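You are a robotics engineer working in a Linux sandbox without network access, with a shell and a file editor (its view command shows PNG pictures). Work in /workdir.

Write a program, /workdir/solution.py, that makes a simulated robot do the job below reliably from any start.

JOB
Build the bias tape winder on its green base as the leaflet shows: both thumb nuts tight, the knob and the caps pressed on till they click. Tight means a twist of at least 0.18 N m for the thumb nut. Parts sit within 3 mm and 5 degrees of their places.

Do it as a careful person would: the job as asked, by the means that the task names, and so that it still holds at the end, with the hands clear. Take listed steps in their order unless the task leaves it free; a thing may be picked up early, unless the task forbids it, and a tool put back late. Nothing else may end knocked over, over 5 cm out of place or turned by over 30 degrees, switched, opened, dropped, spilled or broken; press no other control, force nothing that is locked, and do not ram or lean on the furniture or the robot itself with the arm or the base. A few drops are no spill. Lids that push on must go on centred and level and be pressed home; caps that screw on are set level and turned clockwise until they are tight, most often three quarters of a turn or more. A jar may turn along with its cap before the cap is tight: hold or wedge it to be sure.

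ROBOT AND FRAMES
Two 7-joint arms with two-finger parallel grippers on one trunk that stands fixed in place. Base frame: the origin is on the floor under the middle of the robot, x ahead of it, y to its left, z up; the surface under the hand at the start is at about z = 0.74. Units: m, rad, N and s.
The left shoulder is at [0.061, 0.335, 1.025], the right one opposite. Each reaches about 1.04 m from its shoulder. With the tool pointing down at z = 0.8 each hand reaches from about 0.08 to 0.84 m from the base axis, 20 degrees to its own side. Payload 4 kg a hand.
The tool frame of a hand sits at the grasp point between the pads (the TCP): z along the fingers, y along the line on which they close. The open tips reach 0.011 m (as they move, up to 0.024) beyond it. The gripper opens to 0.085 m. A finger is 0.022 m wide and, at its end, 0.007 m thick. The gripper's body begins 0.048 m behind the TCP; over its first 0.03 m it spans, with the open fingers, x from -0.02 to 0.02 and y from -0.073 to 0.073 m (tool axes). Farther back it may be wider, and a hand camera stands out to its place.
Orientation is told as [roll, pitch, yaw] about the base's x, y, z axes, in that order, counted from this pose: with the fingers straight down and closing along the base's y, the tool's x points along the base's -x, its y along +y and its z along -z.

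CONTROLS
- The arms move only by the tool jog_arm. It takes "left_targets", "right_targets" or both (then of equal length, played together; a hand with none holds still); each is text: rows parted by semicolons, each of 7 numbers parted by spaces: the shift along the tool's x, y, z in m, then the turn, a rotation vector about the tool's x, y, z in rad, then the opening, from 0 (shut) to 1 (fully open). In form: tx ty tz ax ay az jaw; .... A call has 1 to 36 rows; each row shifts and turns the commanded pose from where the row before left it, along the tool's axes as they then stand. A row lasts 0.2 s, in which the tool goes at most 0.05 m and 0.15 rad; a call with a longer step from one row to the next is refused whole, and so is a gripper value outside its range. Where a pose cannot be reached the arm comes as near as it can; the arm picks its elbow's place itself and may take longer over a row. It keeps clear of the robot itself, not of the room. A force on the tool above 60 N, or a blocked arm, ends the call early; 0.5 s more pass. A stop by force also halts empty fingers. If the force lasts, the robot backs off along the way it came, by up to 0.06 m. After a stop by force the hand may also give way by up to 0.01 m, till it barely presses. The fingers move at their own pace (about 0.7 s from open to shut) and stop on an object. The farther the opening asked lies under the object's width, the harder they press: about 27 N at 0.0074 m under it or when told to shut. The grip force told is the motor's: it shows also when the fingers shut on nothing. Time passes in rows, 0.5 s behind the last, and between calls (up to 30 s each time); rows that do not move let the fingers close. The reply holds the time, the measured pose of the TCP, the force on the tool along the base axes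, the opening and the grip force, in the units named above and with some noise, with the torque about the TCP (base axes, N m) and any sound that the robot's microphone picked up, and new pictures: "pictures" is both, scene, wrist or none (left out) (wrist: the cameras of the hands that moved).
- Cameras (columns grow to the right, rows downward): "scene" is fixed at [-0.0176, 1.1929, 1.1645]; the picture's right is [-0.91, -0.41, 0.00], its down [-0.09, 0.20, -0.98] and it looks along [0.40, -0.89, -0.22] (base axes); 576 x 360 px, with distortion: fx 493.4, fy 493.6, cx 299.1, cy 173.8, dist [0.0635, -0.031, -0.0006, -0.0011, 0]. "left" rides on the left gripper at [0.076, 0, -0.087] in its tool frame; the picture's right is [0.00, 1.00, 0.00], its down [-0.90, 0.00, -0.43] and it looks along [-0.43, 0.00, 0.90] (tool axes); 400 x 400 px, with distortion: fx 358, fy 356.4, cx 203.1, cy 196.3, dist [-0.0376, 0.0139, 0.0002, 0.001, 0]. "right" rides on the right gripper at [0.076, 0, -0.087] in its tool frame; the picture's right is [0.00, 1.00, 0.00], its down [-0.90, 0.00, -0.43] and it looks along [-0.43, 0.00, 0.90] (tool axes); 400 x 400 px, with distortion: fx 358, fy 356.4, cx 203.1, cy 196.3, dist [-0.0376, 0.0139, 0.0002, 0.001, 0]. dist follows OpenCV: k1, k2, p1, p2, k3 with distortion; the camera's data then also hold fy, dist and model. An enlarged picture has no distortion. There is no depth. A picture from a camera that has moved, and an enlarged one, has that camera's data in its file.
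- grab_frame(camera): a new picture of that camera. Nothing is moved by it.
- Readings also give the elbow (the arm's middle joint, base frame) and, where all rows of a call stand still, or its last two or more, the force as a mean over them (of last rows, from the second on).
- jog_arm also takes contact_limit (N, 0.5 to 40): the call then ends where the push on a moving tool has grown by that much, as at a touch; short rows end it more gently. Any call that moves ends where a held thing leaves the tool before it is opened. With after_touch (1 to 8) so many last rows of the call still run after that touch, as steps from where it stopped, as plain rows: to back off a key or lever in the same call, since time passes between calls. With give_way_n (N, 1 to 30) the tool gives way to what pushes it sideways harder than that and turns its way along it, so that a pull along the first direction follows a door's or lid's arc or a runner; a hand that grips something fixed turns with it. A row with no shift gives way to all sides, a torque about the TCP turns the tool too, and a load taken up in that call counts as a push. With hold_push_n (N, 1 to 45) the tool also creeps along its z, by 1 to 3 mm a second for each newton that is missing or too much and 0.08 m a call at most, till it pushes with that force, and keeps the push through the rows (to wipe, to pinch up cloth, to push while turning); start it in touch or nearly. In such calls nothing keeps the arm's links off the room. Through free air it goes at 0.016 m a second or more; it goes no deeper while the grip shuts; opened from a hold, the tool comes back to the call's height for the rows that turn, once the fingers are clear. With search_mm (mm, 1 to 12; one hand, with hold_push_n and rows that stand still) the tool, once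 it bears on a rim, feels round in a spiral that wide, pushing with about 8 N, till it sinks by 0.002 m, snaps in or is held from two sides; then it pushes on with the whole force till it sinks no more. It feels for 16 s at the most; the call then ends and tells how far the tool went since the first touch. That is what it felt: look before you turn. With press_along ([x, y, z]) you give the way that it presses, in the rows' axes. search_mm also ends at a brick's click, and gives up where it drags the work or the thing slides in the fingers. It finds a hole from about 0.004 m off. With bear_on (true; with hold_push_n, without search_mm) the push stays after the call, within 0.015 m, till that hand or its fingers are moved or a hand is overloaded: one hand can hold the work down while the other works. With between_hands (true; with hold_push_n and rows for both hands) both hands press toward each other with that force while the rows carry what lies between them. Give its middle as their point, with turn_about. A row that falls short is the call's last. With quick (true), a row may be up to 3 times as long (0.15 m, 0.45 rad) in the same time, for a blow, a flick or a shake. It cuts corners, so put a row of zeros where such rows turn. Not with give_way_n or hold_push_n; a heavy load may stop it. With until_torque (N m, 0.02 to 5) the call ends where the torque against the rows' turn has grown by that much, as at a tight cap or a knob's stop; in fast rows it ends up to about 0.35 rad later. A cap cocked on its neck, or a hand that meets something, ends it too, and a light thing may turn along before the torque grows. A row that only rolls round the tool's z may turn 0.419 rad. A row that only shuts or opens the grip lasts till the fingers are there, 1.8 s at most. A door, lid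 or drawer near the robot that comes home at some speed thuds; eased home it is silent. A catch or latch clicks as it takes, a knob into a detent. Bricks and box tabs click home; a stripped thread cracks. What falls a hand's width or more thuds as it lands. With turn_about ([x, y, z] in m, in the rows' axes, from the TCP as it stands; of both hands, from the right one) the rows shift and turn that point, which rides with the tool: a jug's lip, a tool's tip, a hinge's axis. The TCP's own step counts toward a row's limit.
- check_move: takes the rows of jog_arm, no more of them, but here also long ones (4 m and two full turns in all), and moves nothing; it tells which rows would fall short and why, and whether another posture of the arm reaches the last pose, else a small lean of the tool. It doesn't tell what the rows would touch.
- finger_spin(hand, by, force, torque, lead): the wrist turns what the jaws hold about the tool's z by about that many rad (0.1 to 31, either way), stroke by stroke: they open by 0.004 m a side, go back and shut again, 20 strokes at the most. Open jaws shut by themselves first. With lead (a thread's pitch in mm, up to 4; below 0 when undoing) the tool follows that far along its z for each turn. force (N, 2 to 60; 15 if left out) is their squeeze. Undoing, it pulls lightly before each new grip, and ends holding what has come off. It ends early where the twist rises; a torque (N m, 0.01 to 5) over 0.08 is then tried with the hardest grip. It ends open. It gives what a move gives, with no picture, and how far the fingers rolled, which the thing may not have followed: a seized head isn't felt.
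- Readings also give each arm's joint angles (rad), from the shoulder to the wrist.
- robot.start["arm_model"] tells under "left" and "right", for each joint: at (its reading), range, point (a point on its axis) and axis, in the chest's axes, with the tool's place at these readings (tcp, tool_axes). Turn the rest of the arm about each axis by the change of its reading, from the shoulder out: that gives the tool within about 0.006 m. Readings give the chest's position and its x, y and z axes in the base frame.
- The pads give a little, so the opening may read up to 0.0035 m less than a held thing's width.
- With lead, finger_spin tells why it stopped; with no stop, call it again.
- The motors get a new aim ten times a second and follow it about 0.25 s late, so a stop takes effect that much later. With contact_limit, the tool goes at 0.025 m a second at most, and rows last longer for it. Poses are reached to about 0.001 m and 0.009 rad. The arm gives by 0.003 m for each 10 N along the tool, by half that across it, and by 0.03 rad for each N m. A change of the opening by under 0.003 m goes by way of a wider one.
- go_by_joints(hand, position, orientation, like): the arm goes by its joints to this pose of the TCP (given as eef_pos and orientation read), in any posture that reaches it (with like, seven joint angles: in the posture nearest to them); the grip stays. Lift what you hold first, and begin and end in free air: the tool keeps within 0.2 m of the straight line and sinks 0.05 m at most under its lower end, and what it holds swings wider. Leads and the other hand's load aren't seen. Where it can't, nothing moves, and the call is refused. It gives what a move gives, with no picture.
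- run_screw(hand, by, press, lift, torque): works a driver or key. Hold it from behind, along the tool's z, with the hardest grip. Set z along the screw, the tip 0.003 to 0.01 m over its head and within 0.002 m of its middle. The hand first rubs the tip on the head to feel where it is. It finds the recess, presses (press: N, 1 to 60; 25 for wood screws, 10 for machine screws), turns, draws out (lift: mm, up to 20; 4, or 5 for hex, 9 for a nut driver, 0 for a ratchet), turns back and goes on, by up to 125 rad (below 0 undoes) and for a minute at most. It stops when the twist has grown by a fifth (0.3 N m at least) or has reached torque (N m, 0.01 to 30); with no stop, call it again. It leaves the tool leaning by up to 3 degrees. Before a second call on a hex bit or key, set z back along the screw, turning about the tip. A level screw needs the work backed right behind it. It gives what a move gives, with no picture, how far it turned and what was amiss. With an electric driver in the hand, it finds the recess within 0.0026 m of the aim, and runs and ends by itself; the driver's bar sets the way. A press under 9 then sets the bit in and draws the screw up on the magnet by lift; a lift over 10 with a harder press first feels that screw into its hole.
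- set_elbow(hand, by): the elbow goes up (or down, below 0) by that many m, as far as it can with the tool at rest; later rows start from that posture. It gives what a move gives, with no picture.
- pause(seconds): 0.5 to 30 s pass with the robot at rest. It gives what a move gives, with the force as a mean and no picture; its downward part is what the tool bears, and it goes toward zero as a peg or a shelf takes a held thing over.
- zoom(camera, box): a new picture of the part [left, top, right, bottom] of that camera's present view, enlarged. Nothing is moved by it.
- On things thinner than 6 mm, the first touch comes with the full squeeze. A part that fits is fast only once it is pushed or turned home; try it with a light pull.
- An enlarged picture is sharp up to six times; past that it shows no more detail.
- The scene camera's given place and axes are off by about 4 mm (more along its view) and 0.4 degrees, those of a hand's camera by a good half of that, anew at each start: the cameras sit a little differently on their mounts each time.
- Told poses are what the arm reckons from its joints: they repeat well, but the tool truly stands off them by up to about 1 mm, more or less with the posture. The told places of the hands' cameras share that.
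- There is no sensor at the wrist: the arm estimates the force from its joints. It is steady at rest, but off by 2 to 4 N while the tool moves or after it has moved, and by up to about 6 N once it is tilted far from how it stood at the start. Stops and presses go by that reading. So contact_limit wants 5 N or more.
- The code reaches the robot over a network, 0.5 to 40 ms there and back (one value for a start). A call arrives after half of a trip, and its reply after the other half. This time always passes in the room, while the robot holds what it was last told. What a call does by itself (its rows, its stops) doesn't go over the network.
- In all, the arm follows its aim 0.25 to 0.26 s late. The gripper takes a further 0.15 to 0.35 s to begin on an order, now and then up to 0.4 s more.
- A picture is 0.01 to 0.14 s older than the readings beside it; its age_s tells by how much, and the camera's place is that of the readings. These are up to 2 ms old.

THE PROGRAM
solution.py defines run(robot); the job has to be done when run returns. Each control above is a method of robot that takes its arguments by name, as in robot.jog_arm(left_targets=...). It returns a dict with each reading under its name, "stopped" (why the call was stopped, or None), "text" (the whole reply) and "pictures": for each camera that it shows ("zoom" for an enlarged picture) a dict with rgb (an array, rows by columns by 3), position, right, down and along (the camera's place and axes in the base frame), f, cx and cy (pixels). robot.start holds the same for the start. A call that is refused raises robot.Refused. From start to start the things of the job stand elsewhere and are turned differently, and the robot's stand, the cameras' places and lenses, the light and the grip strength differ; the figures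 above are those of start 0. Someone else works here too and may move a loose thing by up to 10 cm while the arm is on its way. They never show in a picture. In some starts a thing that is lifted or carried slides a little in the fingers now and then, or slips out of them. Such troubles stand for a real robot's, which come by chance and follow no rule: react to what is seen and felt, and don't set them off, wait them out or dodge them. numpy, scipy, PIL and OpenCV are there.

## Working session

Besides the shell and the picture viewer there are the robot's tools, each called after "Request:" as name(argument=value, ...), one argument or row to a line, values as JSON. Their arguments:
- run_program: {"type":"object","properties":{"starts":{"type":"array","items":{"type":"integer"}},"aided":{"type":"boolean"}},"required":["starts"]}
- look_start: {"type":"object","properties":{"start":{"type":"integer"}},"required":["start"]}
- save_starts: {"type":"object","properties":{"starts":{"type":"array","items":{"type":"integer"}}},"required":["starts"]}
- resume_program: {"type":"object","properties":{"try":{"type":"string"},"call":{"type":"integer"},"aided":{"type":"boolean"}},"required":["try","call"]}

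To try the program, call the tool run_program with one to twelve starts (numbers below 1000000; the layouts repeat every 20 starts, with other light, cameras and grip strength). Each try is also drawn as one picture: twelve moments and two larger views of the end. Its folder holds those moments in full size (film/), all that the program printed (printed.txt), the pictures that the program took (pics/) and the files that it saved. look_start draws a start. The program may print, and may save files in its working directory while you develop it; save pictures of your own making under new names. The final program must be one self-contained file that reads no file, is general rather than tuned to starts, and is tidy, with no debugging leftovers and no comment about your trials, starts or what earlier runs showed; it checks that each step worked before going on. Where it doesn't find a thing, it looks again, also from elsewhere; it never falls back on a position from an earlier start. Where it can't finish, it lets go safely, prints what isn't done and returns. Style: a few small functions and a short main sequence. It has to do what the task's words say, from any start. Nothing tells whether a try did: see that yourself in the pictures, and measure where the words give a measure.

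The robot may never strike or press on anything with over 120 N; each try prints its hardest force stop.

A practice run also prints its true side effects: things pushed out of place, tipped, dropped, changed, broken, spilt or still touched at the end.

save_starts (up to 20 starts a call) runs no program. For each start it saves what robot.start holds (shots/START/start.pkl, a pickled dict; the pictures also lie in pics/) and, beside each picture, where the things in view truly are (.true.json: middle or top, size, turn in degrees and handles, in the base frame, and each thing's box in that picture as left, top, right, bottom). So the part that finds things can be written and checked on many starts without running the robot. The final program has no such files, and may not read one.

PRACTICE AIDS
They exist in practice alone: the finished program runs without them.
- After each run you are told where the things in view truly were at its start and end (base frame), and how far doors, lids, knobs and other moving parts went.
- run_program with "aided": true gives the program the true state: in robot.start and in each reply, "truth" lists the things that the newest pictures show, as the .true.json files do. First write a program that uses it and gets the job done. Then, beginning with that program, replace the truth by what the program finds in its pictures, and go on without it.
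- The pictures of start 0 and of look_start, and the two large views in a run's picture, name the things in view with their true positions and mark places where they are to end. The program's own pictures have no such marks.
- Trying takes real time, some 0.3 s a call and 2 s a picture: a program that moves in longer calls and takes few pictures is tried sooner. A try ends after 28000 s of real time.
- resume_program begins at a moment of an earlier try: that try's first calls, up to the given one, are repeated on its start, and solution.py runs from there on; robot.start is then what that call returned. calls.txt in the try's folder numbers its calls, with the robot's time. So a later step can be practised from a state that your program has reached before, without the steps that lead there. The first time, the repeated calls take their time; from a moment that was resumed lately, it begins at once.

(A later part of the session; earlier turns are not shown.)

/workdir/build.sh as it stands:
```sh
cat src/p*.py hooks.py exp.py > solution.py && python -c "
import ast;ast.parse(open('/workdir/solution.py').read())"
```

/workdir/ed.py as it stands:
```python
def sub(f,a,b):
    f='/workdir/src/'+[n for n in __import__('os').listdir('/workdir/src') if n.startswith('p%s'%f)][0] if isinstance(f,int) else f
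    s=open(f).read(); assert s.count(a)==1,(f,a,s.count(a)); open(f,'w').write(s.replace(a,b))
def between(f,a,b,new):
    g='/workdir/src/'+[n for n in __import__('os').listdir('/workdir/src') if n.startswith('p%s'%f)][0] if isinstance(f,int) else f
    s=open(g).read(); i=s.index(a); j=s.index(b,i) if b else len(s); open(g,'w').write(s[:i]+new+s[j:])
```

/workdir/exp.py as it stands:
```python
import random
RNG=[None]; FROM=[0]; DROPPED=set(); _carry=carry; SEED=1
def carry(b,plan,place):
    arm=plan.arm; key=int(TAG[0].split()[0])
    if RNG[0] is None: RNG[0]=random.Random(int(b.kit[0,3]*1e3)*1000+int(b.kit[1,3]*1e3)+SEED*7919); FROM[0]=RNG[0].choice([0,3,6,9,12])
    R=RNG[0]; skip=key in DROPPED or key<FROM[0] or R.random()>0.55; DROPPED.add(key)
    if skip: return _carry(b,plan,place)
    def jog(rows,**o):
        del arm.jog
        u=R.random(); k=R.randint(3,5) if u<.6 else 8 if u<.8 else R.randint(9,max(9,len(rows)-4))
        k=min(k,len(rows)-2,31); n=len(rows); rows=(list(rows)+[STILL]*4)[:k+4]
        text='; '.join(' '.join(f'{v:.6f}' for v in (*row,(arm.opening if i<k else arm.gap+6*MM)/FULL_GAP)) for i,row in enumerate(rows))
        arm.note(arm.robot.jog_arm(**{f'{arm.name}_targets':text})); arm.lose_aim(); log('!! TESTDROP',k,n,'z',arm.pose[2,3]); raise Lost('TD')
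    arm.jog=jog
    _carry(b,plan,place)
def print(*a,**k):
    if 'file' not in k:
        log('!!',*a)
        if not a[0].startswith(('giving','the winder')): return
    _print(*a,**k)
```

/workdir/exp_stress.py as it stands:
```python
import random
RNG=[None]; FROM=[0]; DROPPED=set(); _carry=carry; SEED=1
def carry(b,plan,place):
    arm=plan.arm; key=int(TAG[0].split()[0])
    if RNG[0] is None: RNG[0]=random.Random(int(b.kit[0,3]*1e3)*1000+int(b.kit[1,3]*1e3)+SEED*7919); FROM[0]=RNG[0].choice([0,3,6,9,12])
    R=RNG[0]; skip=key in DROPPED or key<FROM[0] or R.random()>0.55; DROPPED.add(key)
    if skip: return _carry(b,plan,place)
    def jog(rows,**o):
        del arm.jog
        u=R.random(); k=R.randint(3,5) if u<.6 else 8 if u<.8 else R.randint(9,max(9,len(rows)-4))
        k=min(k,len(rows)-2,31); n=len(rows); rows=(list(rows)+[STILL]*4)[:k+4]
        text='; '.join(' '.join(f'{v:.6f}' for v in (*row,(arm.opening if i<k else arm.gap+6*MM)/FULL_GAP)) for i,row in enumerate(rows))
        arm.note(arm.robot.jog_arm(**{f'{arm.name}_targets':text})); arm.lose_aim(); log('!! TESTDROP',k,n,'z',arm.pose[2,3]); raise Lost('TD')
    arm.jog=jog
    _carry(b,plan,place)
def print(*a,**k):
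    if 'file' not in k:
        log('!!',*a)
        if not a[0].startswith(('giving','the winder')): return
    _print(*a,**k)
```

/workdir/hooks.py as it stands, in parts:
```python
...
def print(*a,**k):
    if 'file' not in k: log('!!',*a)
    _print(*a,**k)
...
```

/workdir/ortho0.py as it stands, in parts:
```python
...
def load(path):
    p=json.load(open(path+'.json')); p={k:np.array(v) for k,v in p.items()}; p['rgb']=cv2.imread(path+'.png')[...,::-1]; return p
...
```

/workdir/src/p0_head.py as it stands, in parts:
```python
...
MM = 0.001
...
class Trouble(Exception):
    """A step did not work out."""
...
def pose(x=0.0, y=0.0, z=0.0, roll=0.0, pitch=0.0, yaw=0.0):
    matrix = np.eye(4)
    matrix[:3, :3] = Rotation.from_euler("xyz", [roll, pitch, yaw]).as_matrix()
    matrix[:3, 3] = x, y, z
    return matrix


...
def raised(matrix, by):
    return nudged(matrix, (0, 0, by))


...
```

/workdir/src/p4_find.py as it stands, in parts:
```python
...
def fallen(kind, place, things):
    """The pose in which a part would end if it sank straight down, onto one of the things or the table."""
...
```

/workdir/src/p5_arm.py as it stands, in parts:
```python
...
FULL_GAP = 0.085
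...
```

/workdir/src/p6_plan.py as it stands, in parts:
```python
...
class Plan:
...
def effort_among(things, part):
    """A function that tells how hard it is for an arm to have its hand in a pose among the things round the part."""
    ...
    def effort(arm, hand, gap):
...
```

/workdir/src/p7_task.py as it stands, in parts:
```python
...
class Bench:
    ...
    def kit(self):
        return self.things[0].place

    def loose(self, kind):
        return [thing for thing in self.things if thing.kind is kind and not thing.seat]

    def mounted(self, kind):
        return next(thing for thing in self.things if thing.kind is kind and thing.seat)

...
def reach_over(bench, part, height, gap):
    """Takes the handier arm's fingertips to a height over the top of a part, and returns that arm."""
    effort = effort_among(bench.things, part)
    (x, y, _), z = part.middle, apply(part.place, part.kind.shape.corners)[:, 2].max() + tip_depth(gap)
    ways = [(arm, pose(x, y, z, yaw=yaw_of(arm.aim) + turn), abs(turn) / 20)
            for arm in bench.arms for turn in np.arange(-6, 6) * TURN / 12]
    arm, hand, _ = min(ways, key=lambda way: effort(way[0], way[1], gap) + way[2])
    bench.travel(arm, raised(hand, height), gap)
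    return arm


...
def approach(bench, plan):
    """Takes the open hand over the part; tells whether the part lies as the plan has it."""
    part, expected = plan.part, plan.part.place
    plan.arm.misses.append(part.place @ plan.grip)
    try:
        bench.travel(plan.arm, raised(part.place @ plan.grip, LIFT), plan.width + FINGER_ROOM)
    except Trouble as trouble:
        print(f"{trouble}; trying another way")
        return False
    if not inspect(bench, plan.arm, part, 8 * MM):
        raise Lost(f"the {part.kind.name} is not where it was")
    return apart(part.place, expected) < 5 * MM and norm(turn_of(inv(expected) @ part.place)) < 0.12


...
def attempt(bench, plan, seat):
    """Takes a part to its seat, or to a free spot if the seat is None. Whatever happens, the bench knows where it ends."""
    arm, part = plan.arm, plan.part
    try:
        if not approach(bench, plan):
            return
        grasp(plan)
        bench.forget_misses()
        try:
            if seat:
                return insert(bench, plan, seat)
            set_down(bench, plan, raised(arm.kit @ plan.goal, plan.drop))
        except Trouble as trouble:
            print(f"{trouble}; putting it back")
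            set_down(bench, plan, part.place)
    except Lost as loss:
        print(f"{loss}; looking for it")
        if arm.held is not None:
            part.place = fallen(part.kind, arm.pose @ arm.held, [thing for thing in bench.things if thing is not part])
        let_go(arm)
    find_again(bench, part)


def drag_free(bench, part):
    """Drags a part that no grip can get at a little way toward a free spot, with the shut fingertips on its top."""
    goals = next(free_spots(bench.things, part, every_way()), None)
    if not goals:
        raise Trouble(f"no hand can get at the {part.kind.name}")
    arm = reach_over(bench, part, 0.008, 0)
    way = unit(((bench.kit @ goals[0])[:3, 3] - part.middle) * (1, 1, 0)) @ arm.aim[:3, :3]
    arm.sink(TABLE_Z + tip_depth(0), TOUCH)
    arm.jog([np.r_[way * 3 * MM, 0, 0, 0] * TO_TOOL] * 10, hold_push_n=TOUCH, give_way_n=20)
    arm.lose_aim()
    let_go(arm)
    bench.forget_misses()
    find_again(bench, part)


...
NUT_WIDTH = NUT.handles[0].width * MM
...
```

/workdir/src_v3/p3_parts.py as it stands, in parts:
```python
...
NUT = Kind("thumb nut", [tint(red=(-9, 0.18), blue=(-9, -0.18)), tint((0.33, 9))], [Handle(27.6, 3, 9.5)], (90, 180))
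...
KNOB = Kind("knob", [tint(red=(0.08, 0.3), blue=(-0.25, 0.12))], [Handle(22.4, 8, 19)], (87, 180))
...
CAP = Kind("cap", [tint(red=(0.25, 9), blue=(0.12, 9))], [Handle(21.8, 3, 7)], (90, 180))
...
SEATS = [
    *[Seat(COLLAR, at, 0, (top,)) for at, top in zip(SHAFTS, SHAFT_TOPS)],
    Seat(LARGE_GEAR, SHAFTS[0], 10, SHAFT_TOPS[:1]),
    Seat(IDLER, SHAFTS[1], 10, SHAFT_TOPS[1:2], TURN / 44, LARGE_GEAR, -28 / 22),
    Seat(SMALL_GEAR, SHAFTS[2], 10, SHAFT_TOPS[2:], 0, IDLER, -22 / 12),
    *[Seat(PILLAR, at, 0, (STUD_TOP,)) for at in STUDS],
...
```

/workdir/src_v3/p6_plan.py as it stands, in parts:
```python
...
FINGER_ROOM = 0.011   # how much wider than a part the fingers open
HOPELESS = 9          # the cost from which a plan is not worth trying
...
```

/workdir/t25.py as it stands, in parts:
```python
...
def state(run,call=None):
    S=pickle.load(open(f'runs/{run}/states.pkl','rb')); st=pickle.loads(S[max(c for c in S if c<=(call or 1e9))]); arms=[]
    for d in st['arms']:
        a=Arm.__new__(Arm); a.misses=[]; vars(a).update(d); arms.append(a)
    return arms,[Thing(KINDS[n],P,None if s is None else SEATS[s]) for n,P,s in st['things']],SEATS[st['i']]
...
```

```bash
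cd /workdir && cat /tmp/bash_jobs.1000/c8af09d87689/std* | sed 's/  */ /g' | cut -c1-200
```

```text
2 112 knob [0. 0. 0.] err 1000 moved 31 axis -0.11
2 116 knob [0.44 0.58 0.61] err 1000 moved 0 axis 1.00
2 121 knob [0.38 0.49 0.49] err 1000 moved 0 axis 1.00
2 125 knob [0.12 0.04 0.43] err 1000 moved 61 axis -0.06
2 128 knob [0.5 0.59 0.5 ] err 1000 moved 0 axis 1.00
2 132 knob [0.5 0.6 0.43] err 1000 moved 0 axis 1.00
2 144 knob [0.27 0. 0.98] err 1000 moved 44 axis -0.94
9 145 knob [0.63 0.46 0.6 ] err 1000 moved 0 axis 1.00
9 149 knob [0. 0. 0.] err 1000 moved 48 axis -0.05
9 153 knob [0.63 0.59 0.47] err 1000 moved 0 axis 1.00
9 158 knob [0.55 0.62 0.53] err 1000 moved 0 axis 1.00
9 175 cap [0. 0. 0.64] err 1000 moved 4 axis 1.00
9 183 cap [0.44 0.02 0.4 ] err 1000 moved 68 axis 0.04
9 186 cap [0.13 0.54 0.08] err 1000 moved 57 axis -0.41
9 190 cap [0. 0. 0.] err 1000 moved 0 axis 1.00
9 194 cap [0.06 0.03 0.36] err 1000 moved 38 axis 0.39
9 198 cap [0.72 0.02 0. ] err 1000 moved 67 axis 0.45
9 202 cap [0.44 0. 0. ] err 1000 moved 17 axis -0.64
9 209 cap [0.54 0.2 0.16] err 1000 moved 22 axis -0.99
9 212 cap [0.56 0.03 0.17] err 1000 moved 24 axis 1.00
9 217 cap [0.06 0.04 0.56] err 1000 moved 30 axis -1.00
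9 221 cap [0.15 0.53 0.07] err 1000 moved 15 axis -0.99
9 224 cap [0.53 0.15 0.17] err 1000 moved 24 axis 1.00
0 99 knob [0.08 0.33 0.26] err 1000 moved 17 axis 0.02
0 103 knob [0.48 0.46 0.75] err 1000 moved 0 axis 1.00
7 111 knob [0.19 0. 0.15] err 1000 moved 35 axis 0.89
7 116 knob [0.69 0.57 0.71] err 1000 moved 0 axis 1.00
7 121 knob [0.64 0.68 0.85] err 1000 moved 0 axis 1.00
7 151 cap [0.42 0. 0.24] err 1000 moved 18 axis -0.91
7 155 cap [0.5 0.57 0.51] err 1000 moved 1 axis 0.99
7 159 cap [0.55 0.6 0.53] err 1000 moved 0 axis 1.00
7 163 cap [0.88 0.85 0.75] err 1000 moved 0 axis 1.00
7 170 cap [0.23 0.36 0.25] err 1000 moved 8 axis -0.87
7 174 cap [0.86 0.82 0.81] err 1000 moved 0 axis 1.00
7 178 cap [0.52 0.54 0.61] err 1000 moved 1 axis 1.00
7 182 cap [0.05 0.02 0.05] err 1000 moved 28 axis 0.15
7 186 cap [0.57 0.91 0.86] err 1000 moved 0 axis 1.00
('knob', 'inspect', np.False_) 10 min [0.36 0.43] mean [0.55 0.62 0.02 0. 0. ] max [0.05 0. 0.01]
('knob', 'check_hold', np.True_) 3 min [0.55 0.63] mean [0.6 0.68 0.06 0.03 0.07] max [0.11 0.04 0.12]
('knob', 'inspect', np.True_) 3 min [0.52 0.59] mean [0.57 0.63 0.02 0.02 0.02] max [0.05 0.05 0.04]
('cap', 'inspect', np.False_) 12 min [0.57 0.61] mean [0.67 0.76 0.01 0. 0.01] max [0.03 0. 0.08]
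('cap', 'check_hold', np.True_) 5 min [0.55 0.65] mean [0.63 0.74 0. 0.01 0.01] max [0.01 0.02 0.02]
('cap', 'inspect', np.True_) 5 min [0.55 0.65] mean [0.68 0.78 0. 0.01 0. ] max [0. 0.01 0. ]
8 139 knob [0.43 0.15 0.46] err 1000 moved 41 axis -0.40
8 143 knob [0.6 0.66 0.61] err 1000 moved 0 axis 1.00
8 148 knob [0.63 0.7 0.76] err 1000 moved 0 axis 1.00
8 170 cap [0.3 0.05 0.01] err 1000 moved 9 axis 0.95
8 174 cap [0.88 0.88 0.9 ] err 1000 moved 0 axis 1.00
10 122 cap [0.91 0.9 0.87] err 1000 moved 0 axis 1.00
10 126 cap [0.02 0.19 0.36] err 1000 moved 45 axis -0.96
10 130 cap [0.9 0.93 0.82] err 1000 moved 0 axis 1.00
10 134 cap [0.6 0.71 0.55] err 1000 moved 1 axis 0.99
10 138 cap [0.95 0.93 0.92] err 1000 moved 0 axis 1.00
10 145 cap [0.05 0.1 0.57] err 1000 moved 21 axis 0.99
10 149 cap [0.88 0.88 0.94] err 1000 moved 0 axis 1.00
12 140 knob [0.18 0.11 0.03] err 1000 moved 68 axis -0.27
12 144 knob [0.79 0.75 0.75] err 1000 moved 0 axis 1.00
12 169 cap [0.33 0.47 0.1 ] err 1000 moved 8 axis 0.68
12 173 cap [0.81 0.54 0.89] err 1000 moved 0 axis 1.00
5 83 knob [0.18 0.33 0.18] err 1000 moved 33 axis 0.26
5 87 knob [0.55 0.44 0.61] err 1000 moved 0 axis 1.00
5 91 knob [0.48 0.57 0.66] err 1000 moved 0 axis 1.00
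5 96 knob [0.55 0.7 0.62] err 1000 moved 0 axis 1.00
5 101 knob [0.75 0.41 0.45] err 1000 moved 1 axis 1.00
('knob', 'inspect', np.False_) 10 min [0.43 0.51] mean [0.56 0.63 0.01 0. 0.01] max [0.06 0. 0.05]
('knob', 'check_hold', np.True_) 4 min [0.63 0.71] mean [0.66 0.75 0.07 0.03 0.07] max [0.1 0.03 0.11]
('knob', 'inspect', np.True_) 4 min [0.58 0.65] mean [0.62 0.68 0.02 0.14 0.03] max [0.04 0.32 0.06]
('cap', 'inspect', np.False_) 13 min [0.05 0.06] mean [0.64 0.73 0.01 0. 0. ] max [0.05 0. 0. ]
('cap', 'check_hold', np.True_) 6 min [0.55 0.64] mean [0.62 0.71 0. 0.01 0.01] max [0.01 0.02 0.02]
('cap', 'inspect', np.True_) 6 min [0.55 0.64] mean [0.69 0.78 0. 0.01 0.01] max [0.01 0.03 0.02]
[[477.0, -110.0, 805.0, 90]]
[[470.0, -111.0, 805.0, 90]]
[]
[]
[[433.0, -42.0, 751.0, 90], [499.0, 153.0, 751.0, 90]]
[[468.0, -101.0, 802.0, 180], [462.0, -95.0, 748.0, 180]]
```

```bash
cd /workdir && python - <<'EOF'
from ed import *
sub(7,'''    plan.arm.misses.append(part.place @ plan.grip)
    try:
''','''    try:
''')
sub(7,'''        print(f"{trouble}; trying another way")
''','''        print(f"{trouble}; trying another way")
        plan.arm.misses.append(part.place @ plan.grip)
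''')
sub(7,'''        if arm.held is not None:
            part.place = fallen(''','''        if arm.held is None:
            arm.misses.append(part.place @ plan.grip)
        else:
            part.place = fallen(''')
sub(7,'''    bench.travel(arm, raised(hand, height), gap)
    return arm''','''    if effort(arm, raised(hand, height), gap) > HOPELESS:
        raise Trouble(f"no hand can get at the {part.kind.name}")
    bench.travel(arm, raised(hand, height), gap)
    return arm''')
sub(7,'''        raise Trouble(f"no hand can get at the {part.kind.name}")
    arm = reach_over(bench, part, 0.008, 0)''','''        raise Trouble(f"there is no free spot for the {part.kind.name}")
    arm = reach_over(bench, part, 0.008, 0)''')
EOF
cat > t30.py <<'EOF'
from t25 import *
from collections import defaultdict
R=defaultdict(list)
class B(Bench):
    def __init__(s,a,t): s.arms,s.things=a,t
    def travel(s,arm,hand,gap): R[s.p.kind.name].append(effort_among(s.things,s.p)(arm,hand,gap))
for f in sorted(glob.glob('runs/020_*/states.pkl')+glob.glob('runs/018_*/states.pkl')):
    seen=set()
    for c in pickle.load(open(f,'rb')):
        arms,th,seat=state(f.split('/')[1],c); b=B(arms,th); i=SEATS.index(seat)
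        if i in seen: continue
        seen.add(i); jobs=[]
        if seat.driver: jobs.append((b.mounted(seat.driver),0.02,FULL_GAP))
        if i==11: jobs+=[(t,0.015,NUT_WIDTH+FINGER_ROOM) for t in th if t.kind is NUT]
        if i==18:
            p=b.loose(CAP)[0]; p.place=b.kit@pose(*np.r_[seat.at,seat.foot]*MM)
            jobs+=[(t,0.008,0) for t in th if t.kind in(CAP,KNOB)]
        for j in jobs:
            b.p=j[0]
            try: reach_over(b,*j)
            except Trouble as e: print(f,e)
for k,v in R.items(): print(k,len(v),np.sort(v)[-3:])
EOF
python t30.py
```

```text
large gear 41 [0.11 0.11 0.12]
idler gear 23 [0.   0.01 0.01]
thumb nut 36 [0.11 0.11 0.13]
small gear 18 [0.03 0.05 0.13]
crank arm 18 [0.1 0.1 0.1]
knob 15 [0.   0.01 0.01]
cap 30 [0.05 0.06 0.07]
```

```bash
cd /workdir && sed 's/SEED=1/SEED=2/' exp_stress.py > exp.py && sh build.sh
```

```text
(no output)
```

Request:
run_program(
  starts=[3,13,14,15,16,17,18,19,1,11,25,22],
  aided=true,
)

```text
start 3: the program ran to its end; ended at 1761 s after 727 calls; force stops 0; side effects: none; picture: runs/021_start3/film.png
truly, at the start (base frame, m): thrust collar middle [0.473, 0.428, 0.745], turned 169.0 degrees; thrust collar middle [0.382, 0.242, 0.745], turned -126.0 degrees; thrust collar middle [0.741, 0.422, 0.745], turned 162.0 degrees; large gear middle [0.538, 0.313, 0.762], turned -53.0 degrees; idler gear middle [0.684, 0.317, 0.751], turned -89.0 degrees; small gear middle [0.614, 0.466, 0.762], turned 39.0 degrees; bridge pillar middle [0.437, 0.181, 0.756], turned 80.0 degrees; bridge pillar middle [0.365, 0.337, 0.756], turned 95.0 degrees; bridge plate middle [0.688, 0.049, 0.744], turned -80.0 degrees; crank arm middle [0.391, -0.086, 0.756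], turned -171.0 degrees; lower reel flange middle [0.431, -0.293, 0.748], turned -150.0 degrees; reel core middle [0.463, -0.185, 0.752], turned -53.0 degrees; upper reel flange middle [0.698, -0.197, 0.748], turned 169.0 degrees; guide roller middle [0.571, -0.233, 0.756], turned 178.0 degrees; thumb nut middle [0.369, 0.294, 0.748], turned 0.0 degrees; thumb nut middle [0.412, 0.033, 0.748], turned -139.0 degrees
truly, at the end (base frame, m): thrust collar middle [0.517, 0.057, 0.759], turned 122.0 degrees; thrust collar middle [0.517, 0.005, 0.759], turned 120.0 degrees; large gear middle [0.517, 0.133, 0.787], turned -89.0 degrees; idler gear middle [0.517, 0.057, 0.775], turned -122.0 degrees; small gear middle [0.517, 0.005, 0.786], turned -4.0 degrees; bridge pillar middle [0.517, 0.208, 0.77], turned -2.0 degrees; bridge plate middle [0.518, 0.066, 0.791], turned -90.0 degrees; crank arm middle [0.518, 0.114, 0.813], turned -89.0 degrees; lower reel flange middle [0.517, 0.005, 0.805], turned -95.0 degrees; reel core middle [0.517, 0.005, 0.813], turned -30.0 degrees; upper reel flange middle [0.517, 0.005, 0.834], turned -173.0 degrees; guide roller middle [0.473, -0.042, 0.81], turned -159.0 degrees; thumb nut middle [0.517, -0.077, 0.803], turned -53.0 degrees; thumb nut middle [0.517, 0.208, 0.803], turned 163.0 degrees; crank knob middle [0.519, 0.088, 0.827], turned 110.0 degrees; axle cap middle [0.517, 0.005, 0.851], turned -6.0 degrees
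the winder is built

start 13: the program ran to its end; ended at 1763 s after 707 calls; force stops 0; side effects: none; picture: runs/021_start13/film.png
truly, at the start (base frame, m): thrust collar middle [0.725, 0.267, 0.745], turned -108.0 degrees; thrust collar middle [0.527, 0.221, 0.745], turned 51.0 degrees; thrust collar middle [0.388, 0.328, 0.745], turned -9.0 degrees; large gear middle [0.42, 0.206, 0.762], turned -105.0 degrees; idler gear middle [0.503, 0.314, 0.751], turned -90.0 degrees; small gear middle [0.418, 0.399, 0.762], turned 66.0 degrees; bridge pillar middle [0.657, 0.264, 0.756], turned -133.0 degrees; bridge pillar middle [0.643, 0.182, 0.756], turned 81.0 degrees; bridge plate middle [0.648, -0.026, 0.744], turned 75.0 degrees; crank arm middle [0.399, -0.048, 0.756], turned -179.0 degrees; lower reel flange middle [0.381, -0.35, 0.748], turned -103.0 degrees; reel core middle [0.51, -0.386, 0.752], turned 139.0 degrees; upper reel flange middle [0.646, -0.277, 0.748], turned -90.0 degrees; guide roller middle [0.573, -0.221, 0.756], turned -59.0 degrees; thumb nut middle [0.39, 0.033, 0.748], turned -96.0 degrees; thumb nut middle [0.378, -0.231, 0.748], turned -143.0 degrees
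truly, at the end (base frame, m): thrust collar middle [0.517, 0.006, 0.759], turned -141.0 degrees; thrust collar middle [0.517, 0.083, 0.759], turned 36.0 degrees; large gear middle [0.517, 0.083, 0.787], turned -91.0 degrees; idler gear middle [0.517, 0.007, 0.775], turned -123.0 degrees; small gear middle [0.517, -0.045, 0.786], turned -1.0 degrees; bridge pillar middle [0.517, 0.158, 0.77], turned -128.0 degrees; bridge pillar middle [0.517, -0.127, 0.77], turned 47.0 degrees; bridge plate middle [0.517, 0.016, 0.791], turned -90.0 degrees; upper reel flange middle [0.517, -0.045, 0.834], turned -60.0 degrees; thumb nut middle [0.517, -0.127, 0.803], turned -173.0 degrees; axle cap middle [0.517, -0.045, 0.852], turned -104.0 degrees; red tape gun middle [0.541, 0.581, 0.769], turned 10.0 degrees
the winder is built

start 14: the program ran to its end; ended at 1565 s after 663 calls; force stops 0; side effects: none; picture: runs/021_start14/film.png
truly, at the start (base frame, m): thrust collar middle [0.463, 0.232, 0.745], turned -38.0 degrees; thrust collar middle [0.456, -0.102, 0.745], turned 126.0 degrees; thrust collar middle [0.402, -0.072, 0.745], turned 95.0 degrees; large gear middle [0.585, 0.24, 0.762], turned -117.0 degrees; idler gear middle [0.724, 0.274, 0.751], turned -33.0 degrees; small gear middle [0.432, 0.365, 0.762], turned 103.0 degrees; bridge pillar middle [0.743, 0.113, 0.756], turned -41.0 degrees; bridge pillar middle [0.402, 0.036, 0.756], turned -105.0 degrees; bridge plate middle [0.687, -0.121, 0.744], turned -92.0 degrees; crank arm middle [0.446, 0.099, 0.756], turned -86.0 degrees; lower reel flange middle [0.481, -0.254, 0.748], turned -177.0 degrees; reel core middle [0.477, -0.419, 0.752], turned 18.0 degrees; upper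 reel flange middle [0.719, -0.388, 0.748], turned 25.0 degrees; guide roller middle [0.562, -0.257, 0.756], turned -69.0 degrees; thumb nut middle [0.728, 0.159, 0.748], turned 5.0 degrees; thumb nut middle [0.492, 0.372, 0.748], turned -112.0 degrees
truly, at the end (base frame, m): thrust collar middle [0.567, -0.095, 0.759], turned -61.0 degrees; large gear middle [0.567, 0.033, 0.787], turned -180.0 degrees; idler gear middle [0.567, -0.043, 0.775], turned -74.0 degrees; small gear middle [0.567, -0.095, 0.786], turned 92.0 degrees; bridge pillar middle [0.567, -0.177, 0.77], turned -43.0 degrees; bridge pillar middle [0.567, 0.108, 0.77], turned -83.0 degrees; bridge plate middle [0.567, -0.035, 0.791], turned -90.0 degrees; crank arm middle [0.568, 0.014, 0.813], turned -90.0 degrees; lower reel flange middle [0.567, -0.095, 0.805], turned -178.0 degrees; reel core middle [0.567, -0.095, 0.813], turned 51.0 degrees; upper reel flange middle [0.567, -0.095, 0.834], turned 64.0 degrees; guide roller middle [0.523, -0.142, 0.81], turned -75.0 degrees; thumb nut middle [0.567, -0.177, 0.803], turned -83.0 degrees; thumb nut middle [0.567, 0.108, 0.803], turned -152.0 degrees; crank knob middle [0.568, -0.012, 0.827], turned -154.0 degrees; axle cap middle [0.567, 0.033, 0.819], turned -82.0 degrees
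the winder is built

start 15: the program ran to its end; ended at 1182 s after 513 calls; force stops 0; side effects: none; picture: runs/021_start15/film.png
truly, at the start (base frame, m): thrust collar middle [0.368, -0.012, 0.745], turned 93.0 degrees; thrust collar middle [0.434, 0.406, 0.745], turned -165.0 degrees; thrust collar middle [0.515, 0.42, 0.745], turned 129.0 degrees; large gear middle [0.425, 0.29, 0.762], turned -118.0 degrees; idler gear middle [0.551, 0.313, 0.751], turned 169.0 degrees; small gear middle [0.353, 0.091, 0.762], turned -66.0 degrees; bridge pillar middle [0.556, -0.004, 0.756], turned -119.0 degrees; bridge pillar middle [0.627, 0.32, 0.756], turned -34.0 degrees; bridge plate middle [0.619, 0.051, 0.744], turned -94.0 degrees; crank arm middle [0.471, -0.212, 0.756], turned 153.0 degrees; lower reel flange middle [0.351, -0.197, 0.748], turned -125.0 degrees; reel core middle [0.434, -0.332, 0.752], turned 12.0 degrees; upper reel flange middle [0.627, -0.187, 0.748], turned -93.0 degrees; guide roller middle [0.361, -0.343, 0.756], turned -142.0 degrees; thumb nut middle [0.307, 0.178, 0.748], turned 178.0 degrees; thumb nut middle [0.553, 0.223, 0.748], turned 76.0 degrees
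truly, at the end (base frame, m): thrust collar middle [0.467, 0.083, 0.759], turned 94.0 degrees; thrust collar middle [0.467, -0.045, 0.759], turned 121.0 degrees; thrust collar middle [0.467, 0.007, 0.759], turned 86.0 degrees; large gear middle [0.467, 0.083, 0.787], turned -178.0 degrees; idler gear middle [0.467, 0.007, 0.775], turned 121.0 degrees; small gear middle [0.467, -0.045, 0.786], turned -86.0 degrees; bridge pillar middle [0.467, -0.127, 0.77], turned 165.0 degrees; bridge pillar middle [0.467, 0.158, 0.77], turned -63.0 degrees; bridge plate middle [0.467, 0.016, 0.791], turned -90.0 degrees; crank arm middle [0.468, 0.064, 0.813], turned -88.0 degrees; lower reel flange middle [0.467, -0.045, 0.805], turned -86.0 degrees; reel core middle [0.468, -0.045, 0.813], turned 46.0 degrees; upper reel flange middle [0.467, -0.045, 0.834], turned -74.0 degrees; guide roller middle [0.423, -0.092, 0.81], turned -72.0 degrees; thumb nut middle [0.467, -0.127, 0.803], turned 116.0 degrees; thumb nut middle [0.467, 0.158, 0.803], turned 69.0 degrees
the winder is built

start 16: the program ran to its end; ended at 1250 s after 515 calls; force stops 0; side effects: none; picture: runs/021_start16/film.png
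truly, at the start (base frame, m): thrust collar middle [0.748, 0.376, 0.745], turned 124.0 degrees; thrust collar middle [0.744, 0.49, 0.745], turned -65.0 degrees; thrust collar middle [0.599, 0.331, 0.745], turned -27.0 degrees; large gear middle [0.553, 0.428, 0.762], turned -94.0 degrees; idler gear middle [0.828, 0.424, 0.751], turned 34.0 degrees; small gear middle [0.494, 0.336, 0.762], turned 92.0 degrees; bridge pillar middle [0.46, 0.476, 0.756], turned 17.0 degrees; bridge pillar middle [0.445, 0.526, 0.756], turned 172.0 degrees; bridge plate middle [0.711, 0.175, 0.744], turned -75.0 degrees; crank arm middle [0.415, 0.333, 0.756], turned -74.0 degrees; lower reel flange middle [0.469, -0.172, 0.748], turned 136.0 degrees; reel core middle [0.437, 0.047, 0.752], turned 84.0 degrees; upper reel flange middle [0.723, -0.102, 0.748], turned -90.0 degrees; guide roller middle [0.537, -0.303, 0.756], turned 61.0 degrees; thumb nut middle [0.45, 0.246, 0.748], turned 112.0 degrees; thumb nut middle [0.429, 0.113, 0.748], turned -158.0 degrees
truly, at the end (base frame, m): thrust collar middle [0.567, 0.055, 0.759], turned 81.0 degrees; thrust collar middle [0.567, 0.107, 0.759], turned -95.0 degrees; thrust collar middle [0.567, 0.183, 0.759], turned -43.0 degrees; large gear middle [0.567, 0.183, 0.787], turned -89.0 degrees; idler gear middle [0.567, 0.107, 0.775], turned -41.0 degrees; small gear middle [0.567, 0.054, 0.786], turned 90.0 degrees; bridge pillar middle [0.567, 0.258, 0.77], turned -13.0 degrees; bridge pillar middle [0.567, -0.027, 0.77], turned 103.0 degrees; bridge plate middle [0.567, 0.115, 0.791], turned -90.0 degrees; crank arm middle [0.568, 0.164, 0.813], turned -88.0 degrees; lower reel flange middle [0.567, 0.054, 0.805], turned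 180.0 degrees; reel core middle [0.567, 0.053, 0.813], turned 90.0 degrees; upper reel flange middle [0.567, 0.055, 0.834], turned -74.0 degrees; guide roller middle [0.523, 0.008, 0.81], turned 75.0 degrees; thumb nut middle [0.567, 0.258, 0.803], turned 100.0 degrees; thumb nut middle [0.567, -0.027, 0.803], turned -111.0 degrees
the winder is built

start 17: the program ran to its end; ended at 2629 s after 1085 calls; force stops 0; side effects: none; picture: runs/021_start17/film.png
truly, at the start (base frame, m): thrust collar middle [0.348, 0.288, 0.745], turned -135.0 degrees; thrust collar middle [0.536, 0.169, 0.745], turned 130.0 degrees; thrust collar middle [0.585, 0.221, 0.745], turned -154.0 degrees; large gear middle [0.45, 0.26, 0.762], turned -80.0 degrees; idler gear middle [0.682, 0.26, 0.751], turned -150.0 degrees; small gear middle [0.545, 0.296, 0.762], turned 10.0 degrees; bridge pillar middle [0.658, 0.08, 0.756], turned -89.0 degrees; bridge pillar middle [0.711, 0.391, 0.756], turned 68.0 degrees; bridge plate middle [0.585, -0.04, 0.744], turned -98.0 degrees; crank arm middle [0.345, 0.014, 0.756], turned 101.0 degrees; lower reel flange middle [0.347, -0.334, 0.748], turned -107.0 degrees; reel core middle [0.678, -0.342, 0.752], turned 71.0 degrees; upper reel flange middle [0.548, -0.297, 0.748], turned 0.0 degrees; guide roller middle [0.351, -0.163, 0.756], turned -27.0 degrees; thumb nut middle [0.315, 0.119, 0.748], turned 122.0 degrees; thumb nut middle [0.319, 0.184, 0.748], turned 91.0 degrees
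truly, at the end (base frame, m): thrust collar middle [0.467, -0.043, 0.759], turned -143.0 degrees; thrust collar middle [0.467, -0.095, 0.759], turned 108.0 degrees; thrust collar middle [0.467, 0.033, 0.759], turned -173.0 degrees; large gear middle [0.467, 0.033, 0.787], turned -90.0 degrees; idler gear middle [0.467, -0.043, 0.775], turned 171.0 degrees; small gear middle [0.467, -0.095, 0.786], turned 1.0 degrees; bridge pillar middle [0.467, -0.177, 0.77], turned -120.0 degrees; bridge plate middle [0.467, -0.035, 0.791], turned -90.0 degrees; crank arm middle [0.468, 0.014, 0.813], turned -90.0 degrees; lower reel flange middle [0.466, -0.095, 0.805], turned 1.0 degrees; reel core middle [0.467, -0.096, 0.813], turned 112.0 degrees; upper reel flange middle [0.467, -0.095, 0.834], turned 73.0 degrees; guide roller middle [0.423, -0.142, 0.81], turned -4.0 degrees; thumb nut middle [0.467, 0.108, 0.803], turned 96.0 degrees; thumb nut middle [0.467, -0.177, 0.803], turned 44.0 degrees; crank knob middle [0.468, -0.012, 0.827], turned -14.0 degrees
the winder is built

start 18: the program ran to its end; ended at 1492 s after 634 calls; force stops 0; side effects: tw collar2 on the floor; picture: runs/021_start18/film.png
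truly, at the start (base frame, m): thrust collar middle [0.366, -0.072, 0.745], turned 162.0 degrees; thrust collar middle [0.475, 0.227, 0.745], turned -42.0 degrees; thrust collar middle [0.346, 0.194, 0.745], turned 74.0 degrees; large gear middle [0.511, 0.14, 0.762], turned 169.0 degrees; idler gear middle [0.698, 0.18, 0.751], turned 28.0 degrees; small gear middle [0.421, 0.248, 0.762], turned 77.0 degrees; bridge pillar middle [0.613, 0.175, 0.756], turned -45.0 degrees; bridge pillar middle [0.548, 0.308, 0.756], turned 168.0 degrees; bridge plate middle [0.636, -0.126, 0.744], turned -83.0 degrees; crank arm middle [0.332, -0.306, 0.756], turned 121.0 degrees; lower reel flange middle [0.394, -0.508, 0.748], turned 53.0 degrees; reel core middle [0.429, -0.298, 0.752], turned 167.0 degrees; upper reel flange middle [0.561, -0.407, 0.748], turned -35.0 degrees; guide roller middle [0.656, -0.513, 0.756], turned 49.0 degrees; thumb nut middle [0.413, 0.075, 0.748], turned 36.0 degrees; thumb nut middle [0.428, -0.075, 0.748], turned 161.0 degrees
truly, at the end (base frame, m): thrust collar middle [0.366, -0.072, 0.745], turned 162.0 degrees; thrust collar middle [0.475, 0.227, 0.745], turned -42.0 degrees; thrust collar middle [0.193, 0.202, 0.01], turned -5.0 degrees; large gear middle [0.511, 0.14, 0.762], turned 169.0 degrees; idler gear middle [0.698, 0.18, 0.751], turned 28.0 degrees; small gear middle [0.421, 0.248, 0.762], turned 77.0 degrees; bridge pillar middle [0.613, 0.175, 0.756], turned -45.0 degrees; bridge pillar middle [0.548, 0.308, 0.756], turned 168.0 degrees; bridge plate middle [0.636, -0.126, 0.744], turned -83.0 degrees; crank arm middle [0.332, -0.306, 0.756], turned 121.0 degrees; lower reel flange middle [0.394, -0.508, 0.748], turned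 53.0 degrees; reel core middle [0.429, -0.298, 0.752], turned 167.0 degrees; upper reel flange middle [0.561, -0.407, 0.748], turned -35.0 degrees; guide roller middle [0.656, -0.513, 0.756], turned 49.0 degrees; thumb nut middle [0.413, 0.075, 0.748], turned 36.0 degrees; thumb nut middle [0.428, -0.075, 0.748], turned 161.0 degrees
giving up: a thrust collar is not to be found

start 19: the program ran to its end; ended at 1800 s after 736 calls; force stops 0; side effects: none; picture: runs/021_start19/film.png
truly, at the start (base frame, m): thrust collar middle [0.725, 0.227, 0.745], turned 176.0 degrees; thrust collar middle [0.497, 0.185, 0.745], turned 103.0 degrees; thrust collar middle [0.378, 0.367, 0.745], turned -53.0 degrees; large gear middle [0.411, 0.211, 0.762], turned 90.0 degrees; idler gear middle [0.306, 0.28, 0.751], turned 94.0 degrees; small gear middle [0.615, 0.273, 0.762], turned 93.0 degrees; bridge pillar middle [0.372, 0.065, 0.756], turned 64.0 degrees; bridge pillar middle [0.53, 0.267, 0.756], turned 119.0 degrees; bridge plate middle [0.601, 0.015, 0.744], turned -110.0 degrees; crank arm middle [0.353, -0.004, 0.756], turned -139.0 degrees; lower reel flange middle [0.423, -0.287, 0.748], turned -78.0 degrees; reel core middle [0.383, -0.421, 0.752], turned 32.0 degrees; upper reel flange middle [0.626, -0.32, 0.748], turned -100.0 degrees; guide roller middle [0.331, -0.107, 0.756], turned 38.0 degrees; thumb nut middle [0.503, 0.321, 0.748], turned -101.0 degrees; thumb nut middle [0.315, 0.146, 0.748], turned 64.0 degrees
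truly, at the end (base frame, m): thrust collar middle [0.467, -0.043, 0.759], turned 146.0 degrees; thrust collar middle [0.467, 0.033, 0.759], turned 91.0 degrees; thrust collar middle [0.467, -0.095, 0.759], turned -108.0 degrees; large gear middle [0.467, 0.033, 0.787], turned 90.0 degrees; idler gear middle [0.467, -0.043, 0.775], turned 57.0 degrees; small gear middle [0.467, -0.095, 0.786], turned 89.0 degrees; bridge pillar middle [0.467, -0.177, 0.77], turned -33.0 degrees; bridge pillar middle [0.467, 0.108, 0.77], turned 104.0 degrees; bridge plate middle [0.467, -0.035, 0.791], turned -90.0 degrees; crank arm middle [0.467, 0.014, 0.813], turned -90.0 degrees; lower reel flange middle [0.467, -0.095, 0.805], turned 0.0 degrees; reel core middle [0.467, -0.095, 0.813], turned 78.0 degrees; upper reel flange middle [0.467, -0.095, 0.834], turned -64.0 degrees; guide roller middle [0.423, -0.142, 0.81], turned 10.0 degrees; thumb nut middle [0.467, 0.108, 0.803], turned -160.0 degrees; thumb nut middle [0.467, -0.177, 0.803], turned -76.0 degrees
the winder is built

start 1: the program ran to its end; ended at 1622 s after 657 calls; force stops 0; side effects: none; picture: runs/021_start1/film.png
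truly, at the start (base frame, m): thrust collar middle [0.571, 0.299, 0.745], turned 136.0 degrees; thrust collar middle [0.532, 0.356, 0.745], turned -104.0 degrees; thrust collar middle [0.511, 0.309, 0.745], turned -58.0 degrees; large gear middle [0.414, 0.181, 0.762], turned 73.0 degrees; idler gear middle [0.564, 0.182, 0.751], turned -3.0 degrees; small gear middle [0.311, 0.221, 0.762], turned 8.0 degrees; bridge pillar middle [0.398, 0.31, 0.756], turned -42.0 degrees; bridge pillar middle [0.647, 0.132, 0.756], turned 133.0 degrees; bridge plate middle [0.605, -0.059, 0.744], turned -90.0 degrees; crank arm middle [0.347, -0.076, 0.756], turned 157.0 degrees; lower reel flange middle [0.375, -0.28, 0.748], turned 24.0 degrees; reel core middle [0.535, -0.349, 0.752], turned -11.0 degrees; upper reel flange middle [0.643, -0.42, 0.748], turned 153.0 degrees; guide roller middle [0.584, -0.325, 0.756], turned -178.0 degrees; thumb nut middle [0.325, 0.03, 0.748], turned -131.0 degrees; thumb nut middle [0.543, 0.101, 0.748], turned -77.0 degrees
truly, at the end (base frame, m): thrust collar middle [0.467, 0.033, 0.759], turned 107.0 degrees; thrust collar middle [0.467, -0.095, 0.759], turned -149.0 degrees; thrust collar middle [0.467, -0.043, 0.759], turned -88.0 degrees; large gear middle [0.467, 0.033, 0.787], turned 93.0 degrees; idler gear middle [0.467, -0.043, 0.775], turned -26.0 degrees; small gear middle [0.467, -0.095, 0.786], turned -1.0 degrees; bridge pillar middle [0.467, -0.177, 0.77], turned -75.0 degrees; bridge pillar middle [0.467, 0.108, 0.77], turned 134.0 degrees; bridge plate middle [0.467, -0.035, 0.791], turned -90.0 degrees; crank arm middle [0.467, 0.014, 0.813], turned -87.0 degrees; lower reel flange middle [0.467, -0.095, 0.805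], turned -1.0 degrees; reel core middle [0.468, -0.096, 0.813], turned 16.0 degrees; upper reel flange middle [0.467, -0.095, 0.834], turned -160.0 degrees; guide roller middle [0.423, -0.142, 0.81], turned 165.0 degrees; thumb nut middle [0.467, 0.108, 0.803], turned 157.0 degrees; thumb nut middle [0.467, -0.177, 0.803], turned -124.0 degrees
the winder is built

start 11: the program ran to its end; ended at 1792 s after 732 calls; force stops 0; side effects: none; picture: runs/021_start11/film.png
truly, at the start (base frame, m): thrust collar middle [0.4, 0.266, 0.745], turned -16.0 degrees; thrust collar middle [0.45, 0.477, 0.745], turned 161.0 degrees; thrust collar middle [0.655, 0.413, 0.745], turned -169.0 degrees; large gear middle [0.424, 0.365, 0.762], turned 159.0 degrees; idler gear middle [0.757, 0.376, 0.751], turned 92.0 degrees; small gear middle [0.61, 0.215, 0.762], turned 74.0 degrees; bridge pillar middle [0.337, 0.221, 0.756], turned 128.0 degrees; bridge pillar middle [0.642, 0.303, 0.756], turned -9.0 degrees; bridge plate middle [0.706, 0.077, 0.744], turned 102.0 degrees; crank arm middle [0.421, 0.125, 0.756], turned 87.0 degrees; lower reel flange middle [0.463, -0.155, 0.748], turned 42.0 degrees; reel core middle [0.46, -0.277, 0.752], turned 105.0 degrees; upper reel flange middle [0.617, -0.266, 0.748], turned 70.0 degrees; guide roller middle [0.683, -0.154, 0.756], turned -155.0 degrees; thumb nut middle [0.617, 0.116, 0.748], turned 176.0 degrees; thumb nut middle [0.592, -0.009, 0.748], turned -177.0 degrees
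truly, at the end (base frame, m): thrust collar middle [0.517, 0.005, 0.759], turned -44.0 degrees; thrust collar middle [0.517, 0.057, 0.759], turned 118.0 degrees; thrust collar middle [0.517, 0.133, 0.759], turned 162.0 degrees; large gear middle [0.517, 0.133, 0.787], turned 90.0 degrees; idler gear middle [0.517, 0.057, 0.775], turned 41.0 degrees; small gear middle [0.517, 0.005, 0.786], turned 90.0 degrees; bridge pillar middle [0.517, -0.077, 0.77], turned 84.0 degrees; bridge pillar middle [0.517, 0.208, 0.77], turned -16.0 degrees; bridge plate middle [0.517, 0.065, 0.791], turned -90.0 degrees; crank arm middle [0.517, 0.114, 0.813], turned -90.0 degrees; lower reel flange middle [0.517, 0.005, 0.805], turned 90.0 degrees; reel core middle [0.518, 0.005, 0.813], turned 125.0 degrees; upper reel flange middle [0.517, 0.005, 0.834], turned 91.0 degrees; guide roller middle [0.473, -0.042, 0.81], turned -133.0 degrees; thumb nut middle [0.517, 0.208, 0.803], turned 165.0 degrees; thumb nut middle [0.517, -0.077, 0.803], turned 157.0 degrees
the winder is built

start 25: the program ran to its end; ended at 1880 s after 749 calls; force stops 0; side effects: tw roller on the floor; picture: runs/021_start25/film.png
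truly, at the start (base frame, m): thrust collar middle [0.26, 0.012, 0.745], turned 104.0 degrees; thrust collar middle [0.231, 0.128, 0.745], turned 88.0 degrees; thrust collar middle [0.276, -0.064, 0.745], turned 85.0 degrees; large gear middle [0.367, 0.143, 0.762], turned -105.0 degrees; idler gear middle [0.51, 0.155, 0.751], turned -138.0 degrees; small gear middle [0.626, 0.22, 0.762], turned 161.0 degrees; bridge pillar middle [0.286, 0.104, 0.756], turned 86.0 degrees; bridge pillar middle [0.398, 0.303, 0.756], turned -156.0 degrees; bridge plate middle [0.608, -0.035, 0.744], turned -89.0 degrees; crank arm middle [0.259, -0.144, 0.756], turned -80.0 degrees; lower reel flange middle [0.476, -0.493, 0.748], turned 150.0 degrees; reel core middle [0.465, -0.327, 0.752], turned 162.0 degrees; upper reel flange middle [0.338, -0.336, 0.748], turned 180.0 degrees; guide roller middle [0.31, -0.192, 0.756], turned 25.0 degrees; thumb nut middle [0.332, -0.054, 0.748], turned -98.0 degrees; thumb nut middle [0.518, -0.062, 0.748], turned 151.0 degrees
truly, at the end (base frame, m): large gear middle [0.417, -0.017, 0.786], turned -102.0 degrees; idler gear middle [0.417, -0.093, 0.775], turned -173.0 degrees; small gear middle [0.417, -0.145, 0.786], turned 97.0 degrees; bridge pillar middle [0.417, -0.227, 0.77], turned 1.0 degrees; bridge plate middle [0.417, -0.084, 0.791], turned -90.0 degrees; crank arm middle [0.259, -0.144, 0.756], turned -80.0 degrees; lower reel flange middle [0.476, -0.493, 0.748], turned 150.0 degrees; reel core middle [0.465, -0.327, 0.752], turned 162.0 degrees; upper reel flange middle [0.338, -0.336, 0.748], turned 180.0 degrees; guide roller middle [0.159, -0.7, 0.009], turned -17.0 degrees; thumb nut middle [0.417, -0.227, 0.803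], turned -127.0 degrees; thumb nut middle [0.417, 0.058, 0.803], turned 164.0 degrees; crank knob middle [0.494, -0.389, 0.759], turned -88.0 degrees; axle cap middle [0.536, -0.189, 0.748], turned -120.0 degrees; axle cap middle [0.57, -0.118, 0.748], turned 147.0 degrees; red tape gun middle [0.441, 0.481, 0.769], turned 10.0 degrees
giving up: a guide roller is not to be found

start 22: the program ran to its end; ended at 1989 s after 774 calls; force stops 0; side effects: none; picture: runs/021_start22/film.png
truly, at the start (base frame, m): thrust collar middle [0.4, 0.09, 0.745], turned 52.0 degrees; thrust collar middle [0.478, 0.33, 0.745], turned -95.0 degrees; thrust collar middle [0.406, 0.453, 0.745], turned -145.0 degrees; large gear middle [0.613, 0.286, 0.762], turned -160.0 degrees; idler gear middle [0.827, 0.445, 0.751], turned 113.0 degrees; small gear middle [0.449, 0.396, 0.762], turned 11.0 degrees; bridge pillar middle [0.598, 0.43, 0.756], turned 59.0 degrees; bridge pillar middle [0.581, 0.366, 0.756], turned 87.0 degrees; bridge plate middle [0.709, 0.121, 0.744], turned -91.0 degrees; crank arm middle [0.403, 0.249, 0.756], turned 1.0 degrees; lower reel flange middle [0.401, -0.273, 0.748], turned -121.0 degrees; reel core middle [0.539, -0.326, 0.752], turned -95.0 degrees; upper reel flange middle [0.727, -0.193, 0.748], turned -1.0 degrees; guide roller middle [0.632, -0.3, 0.756], turned 52.0 degrees; thumb nut middle [0.447, -0.037, 0.748], turned 83.0 degrees; thumb nut middle [0.521, -0.18, 0.748], turned -165.0 degrees
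truly, at the end (base frame, m): thrust collar middle [0.567, 0.133, 0.759], turned 66.0 degrees; thrust collar middle [0.567, 0.057, 0.759], turned -93.0 degrees; thrust collar middle [0.567, 0.005, 0.759], turned 171.0 degrees; large gear middle [0.567, 0.133, 0.786], turned -179.0 degrees; idler gear middle [0.567, 0.057, 0.775], turned 41.0 degrees; small gear middle [0.567, 0.005, 0.786], turned 3.0 degrees; bridge pillar middle [0.567, -0.077, 0.77], turned -118.0 degrees; bridge pillar middle [0.567, 0.208, 0.77], turned 34.0 degrees; bridge plate middle [0.567, 0.065, 0.791], turned -90.0 degrees; crank arm middle [0.567, 0.113, 0.813], turned -89.0 degrees; lower reel flange middle [0.568, 0.005, 0.805], turned -88.0 degrees; reel core middle [0.572, 0.008, 0.82], turned -65.0 degrees; upper reel flange middle [0.727, -0.193, 0.748], turned -1.0 degrees; guide roller middle [0.523, -0.042, 0.81], turned 86.0 degrees; thumb nut middle [0.567, 0.208, 0.803], turned 175.0 degrees; thumb nut middle [0.567, -0.077, 0.803], turned 178.0 degrees
solution.py:1418: UserWarning: Gimbal lock detected. Setting third angle to zero since it is not possible to uniquely determine all angles.
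  attempt(bench, detour, None)
giving up: no hand can get at the reel core
```

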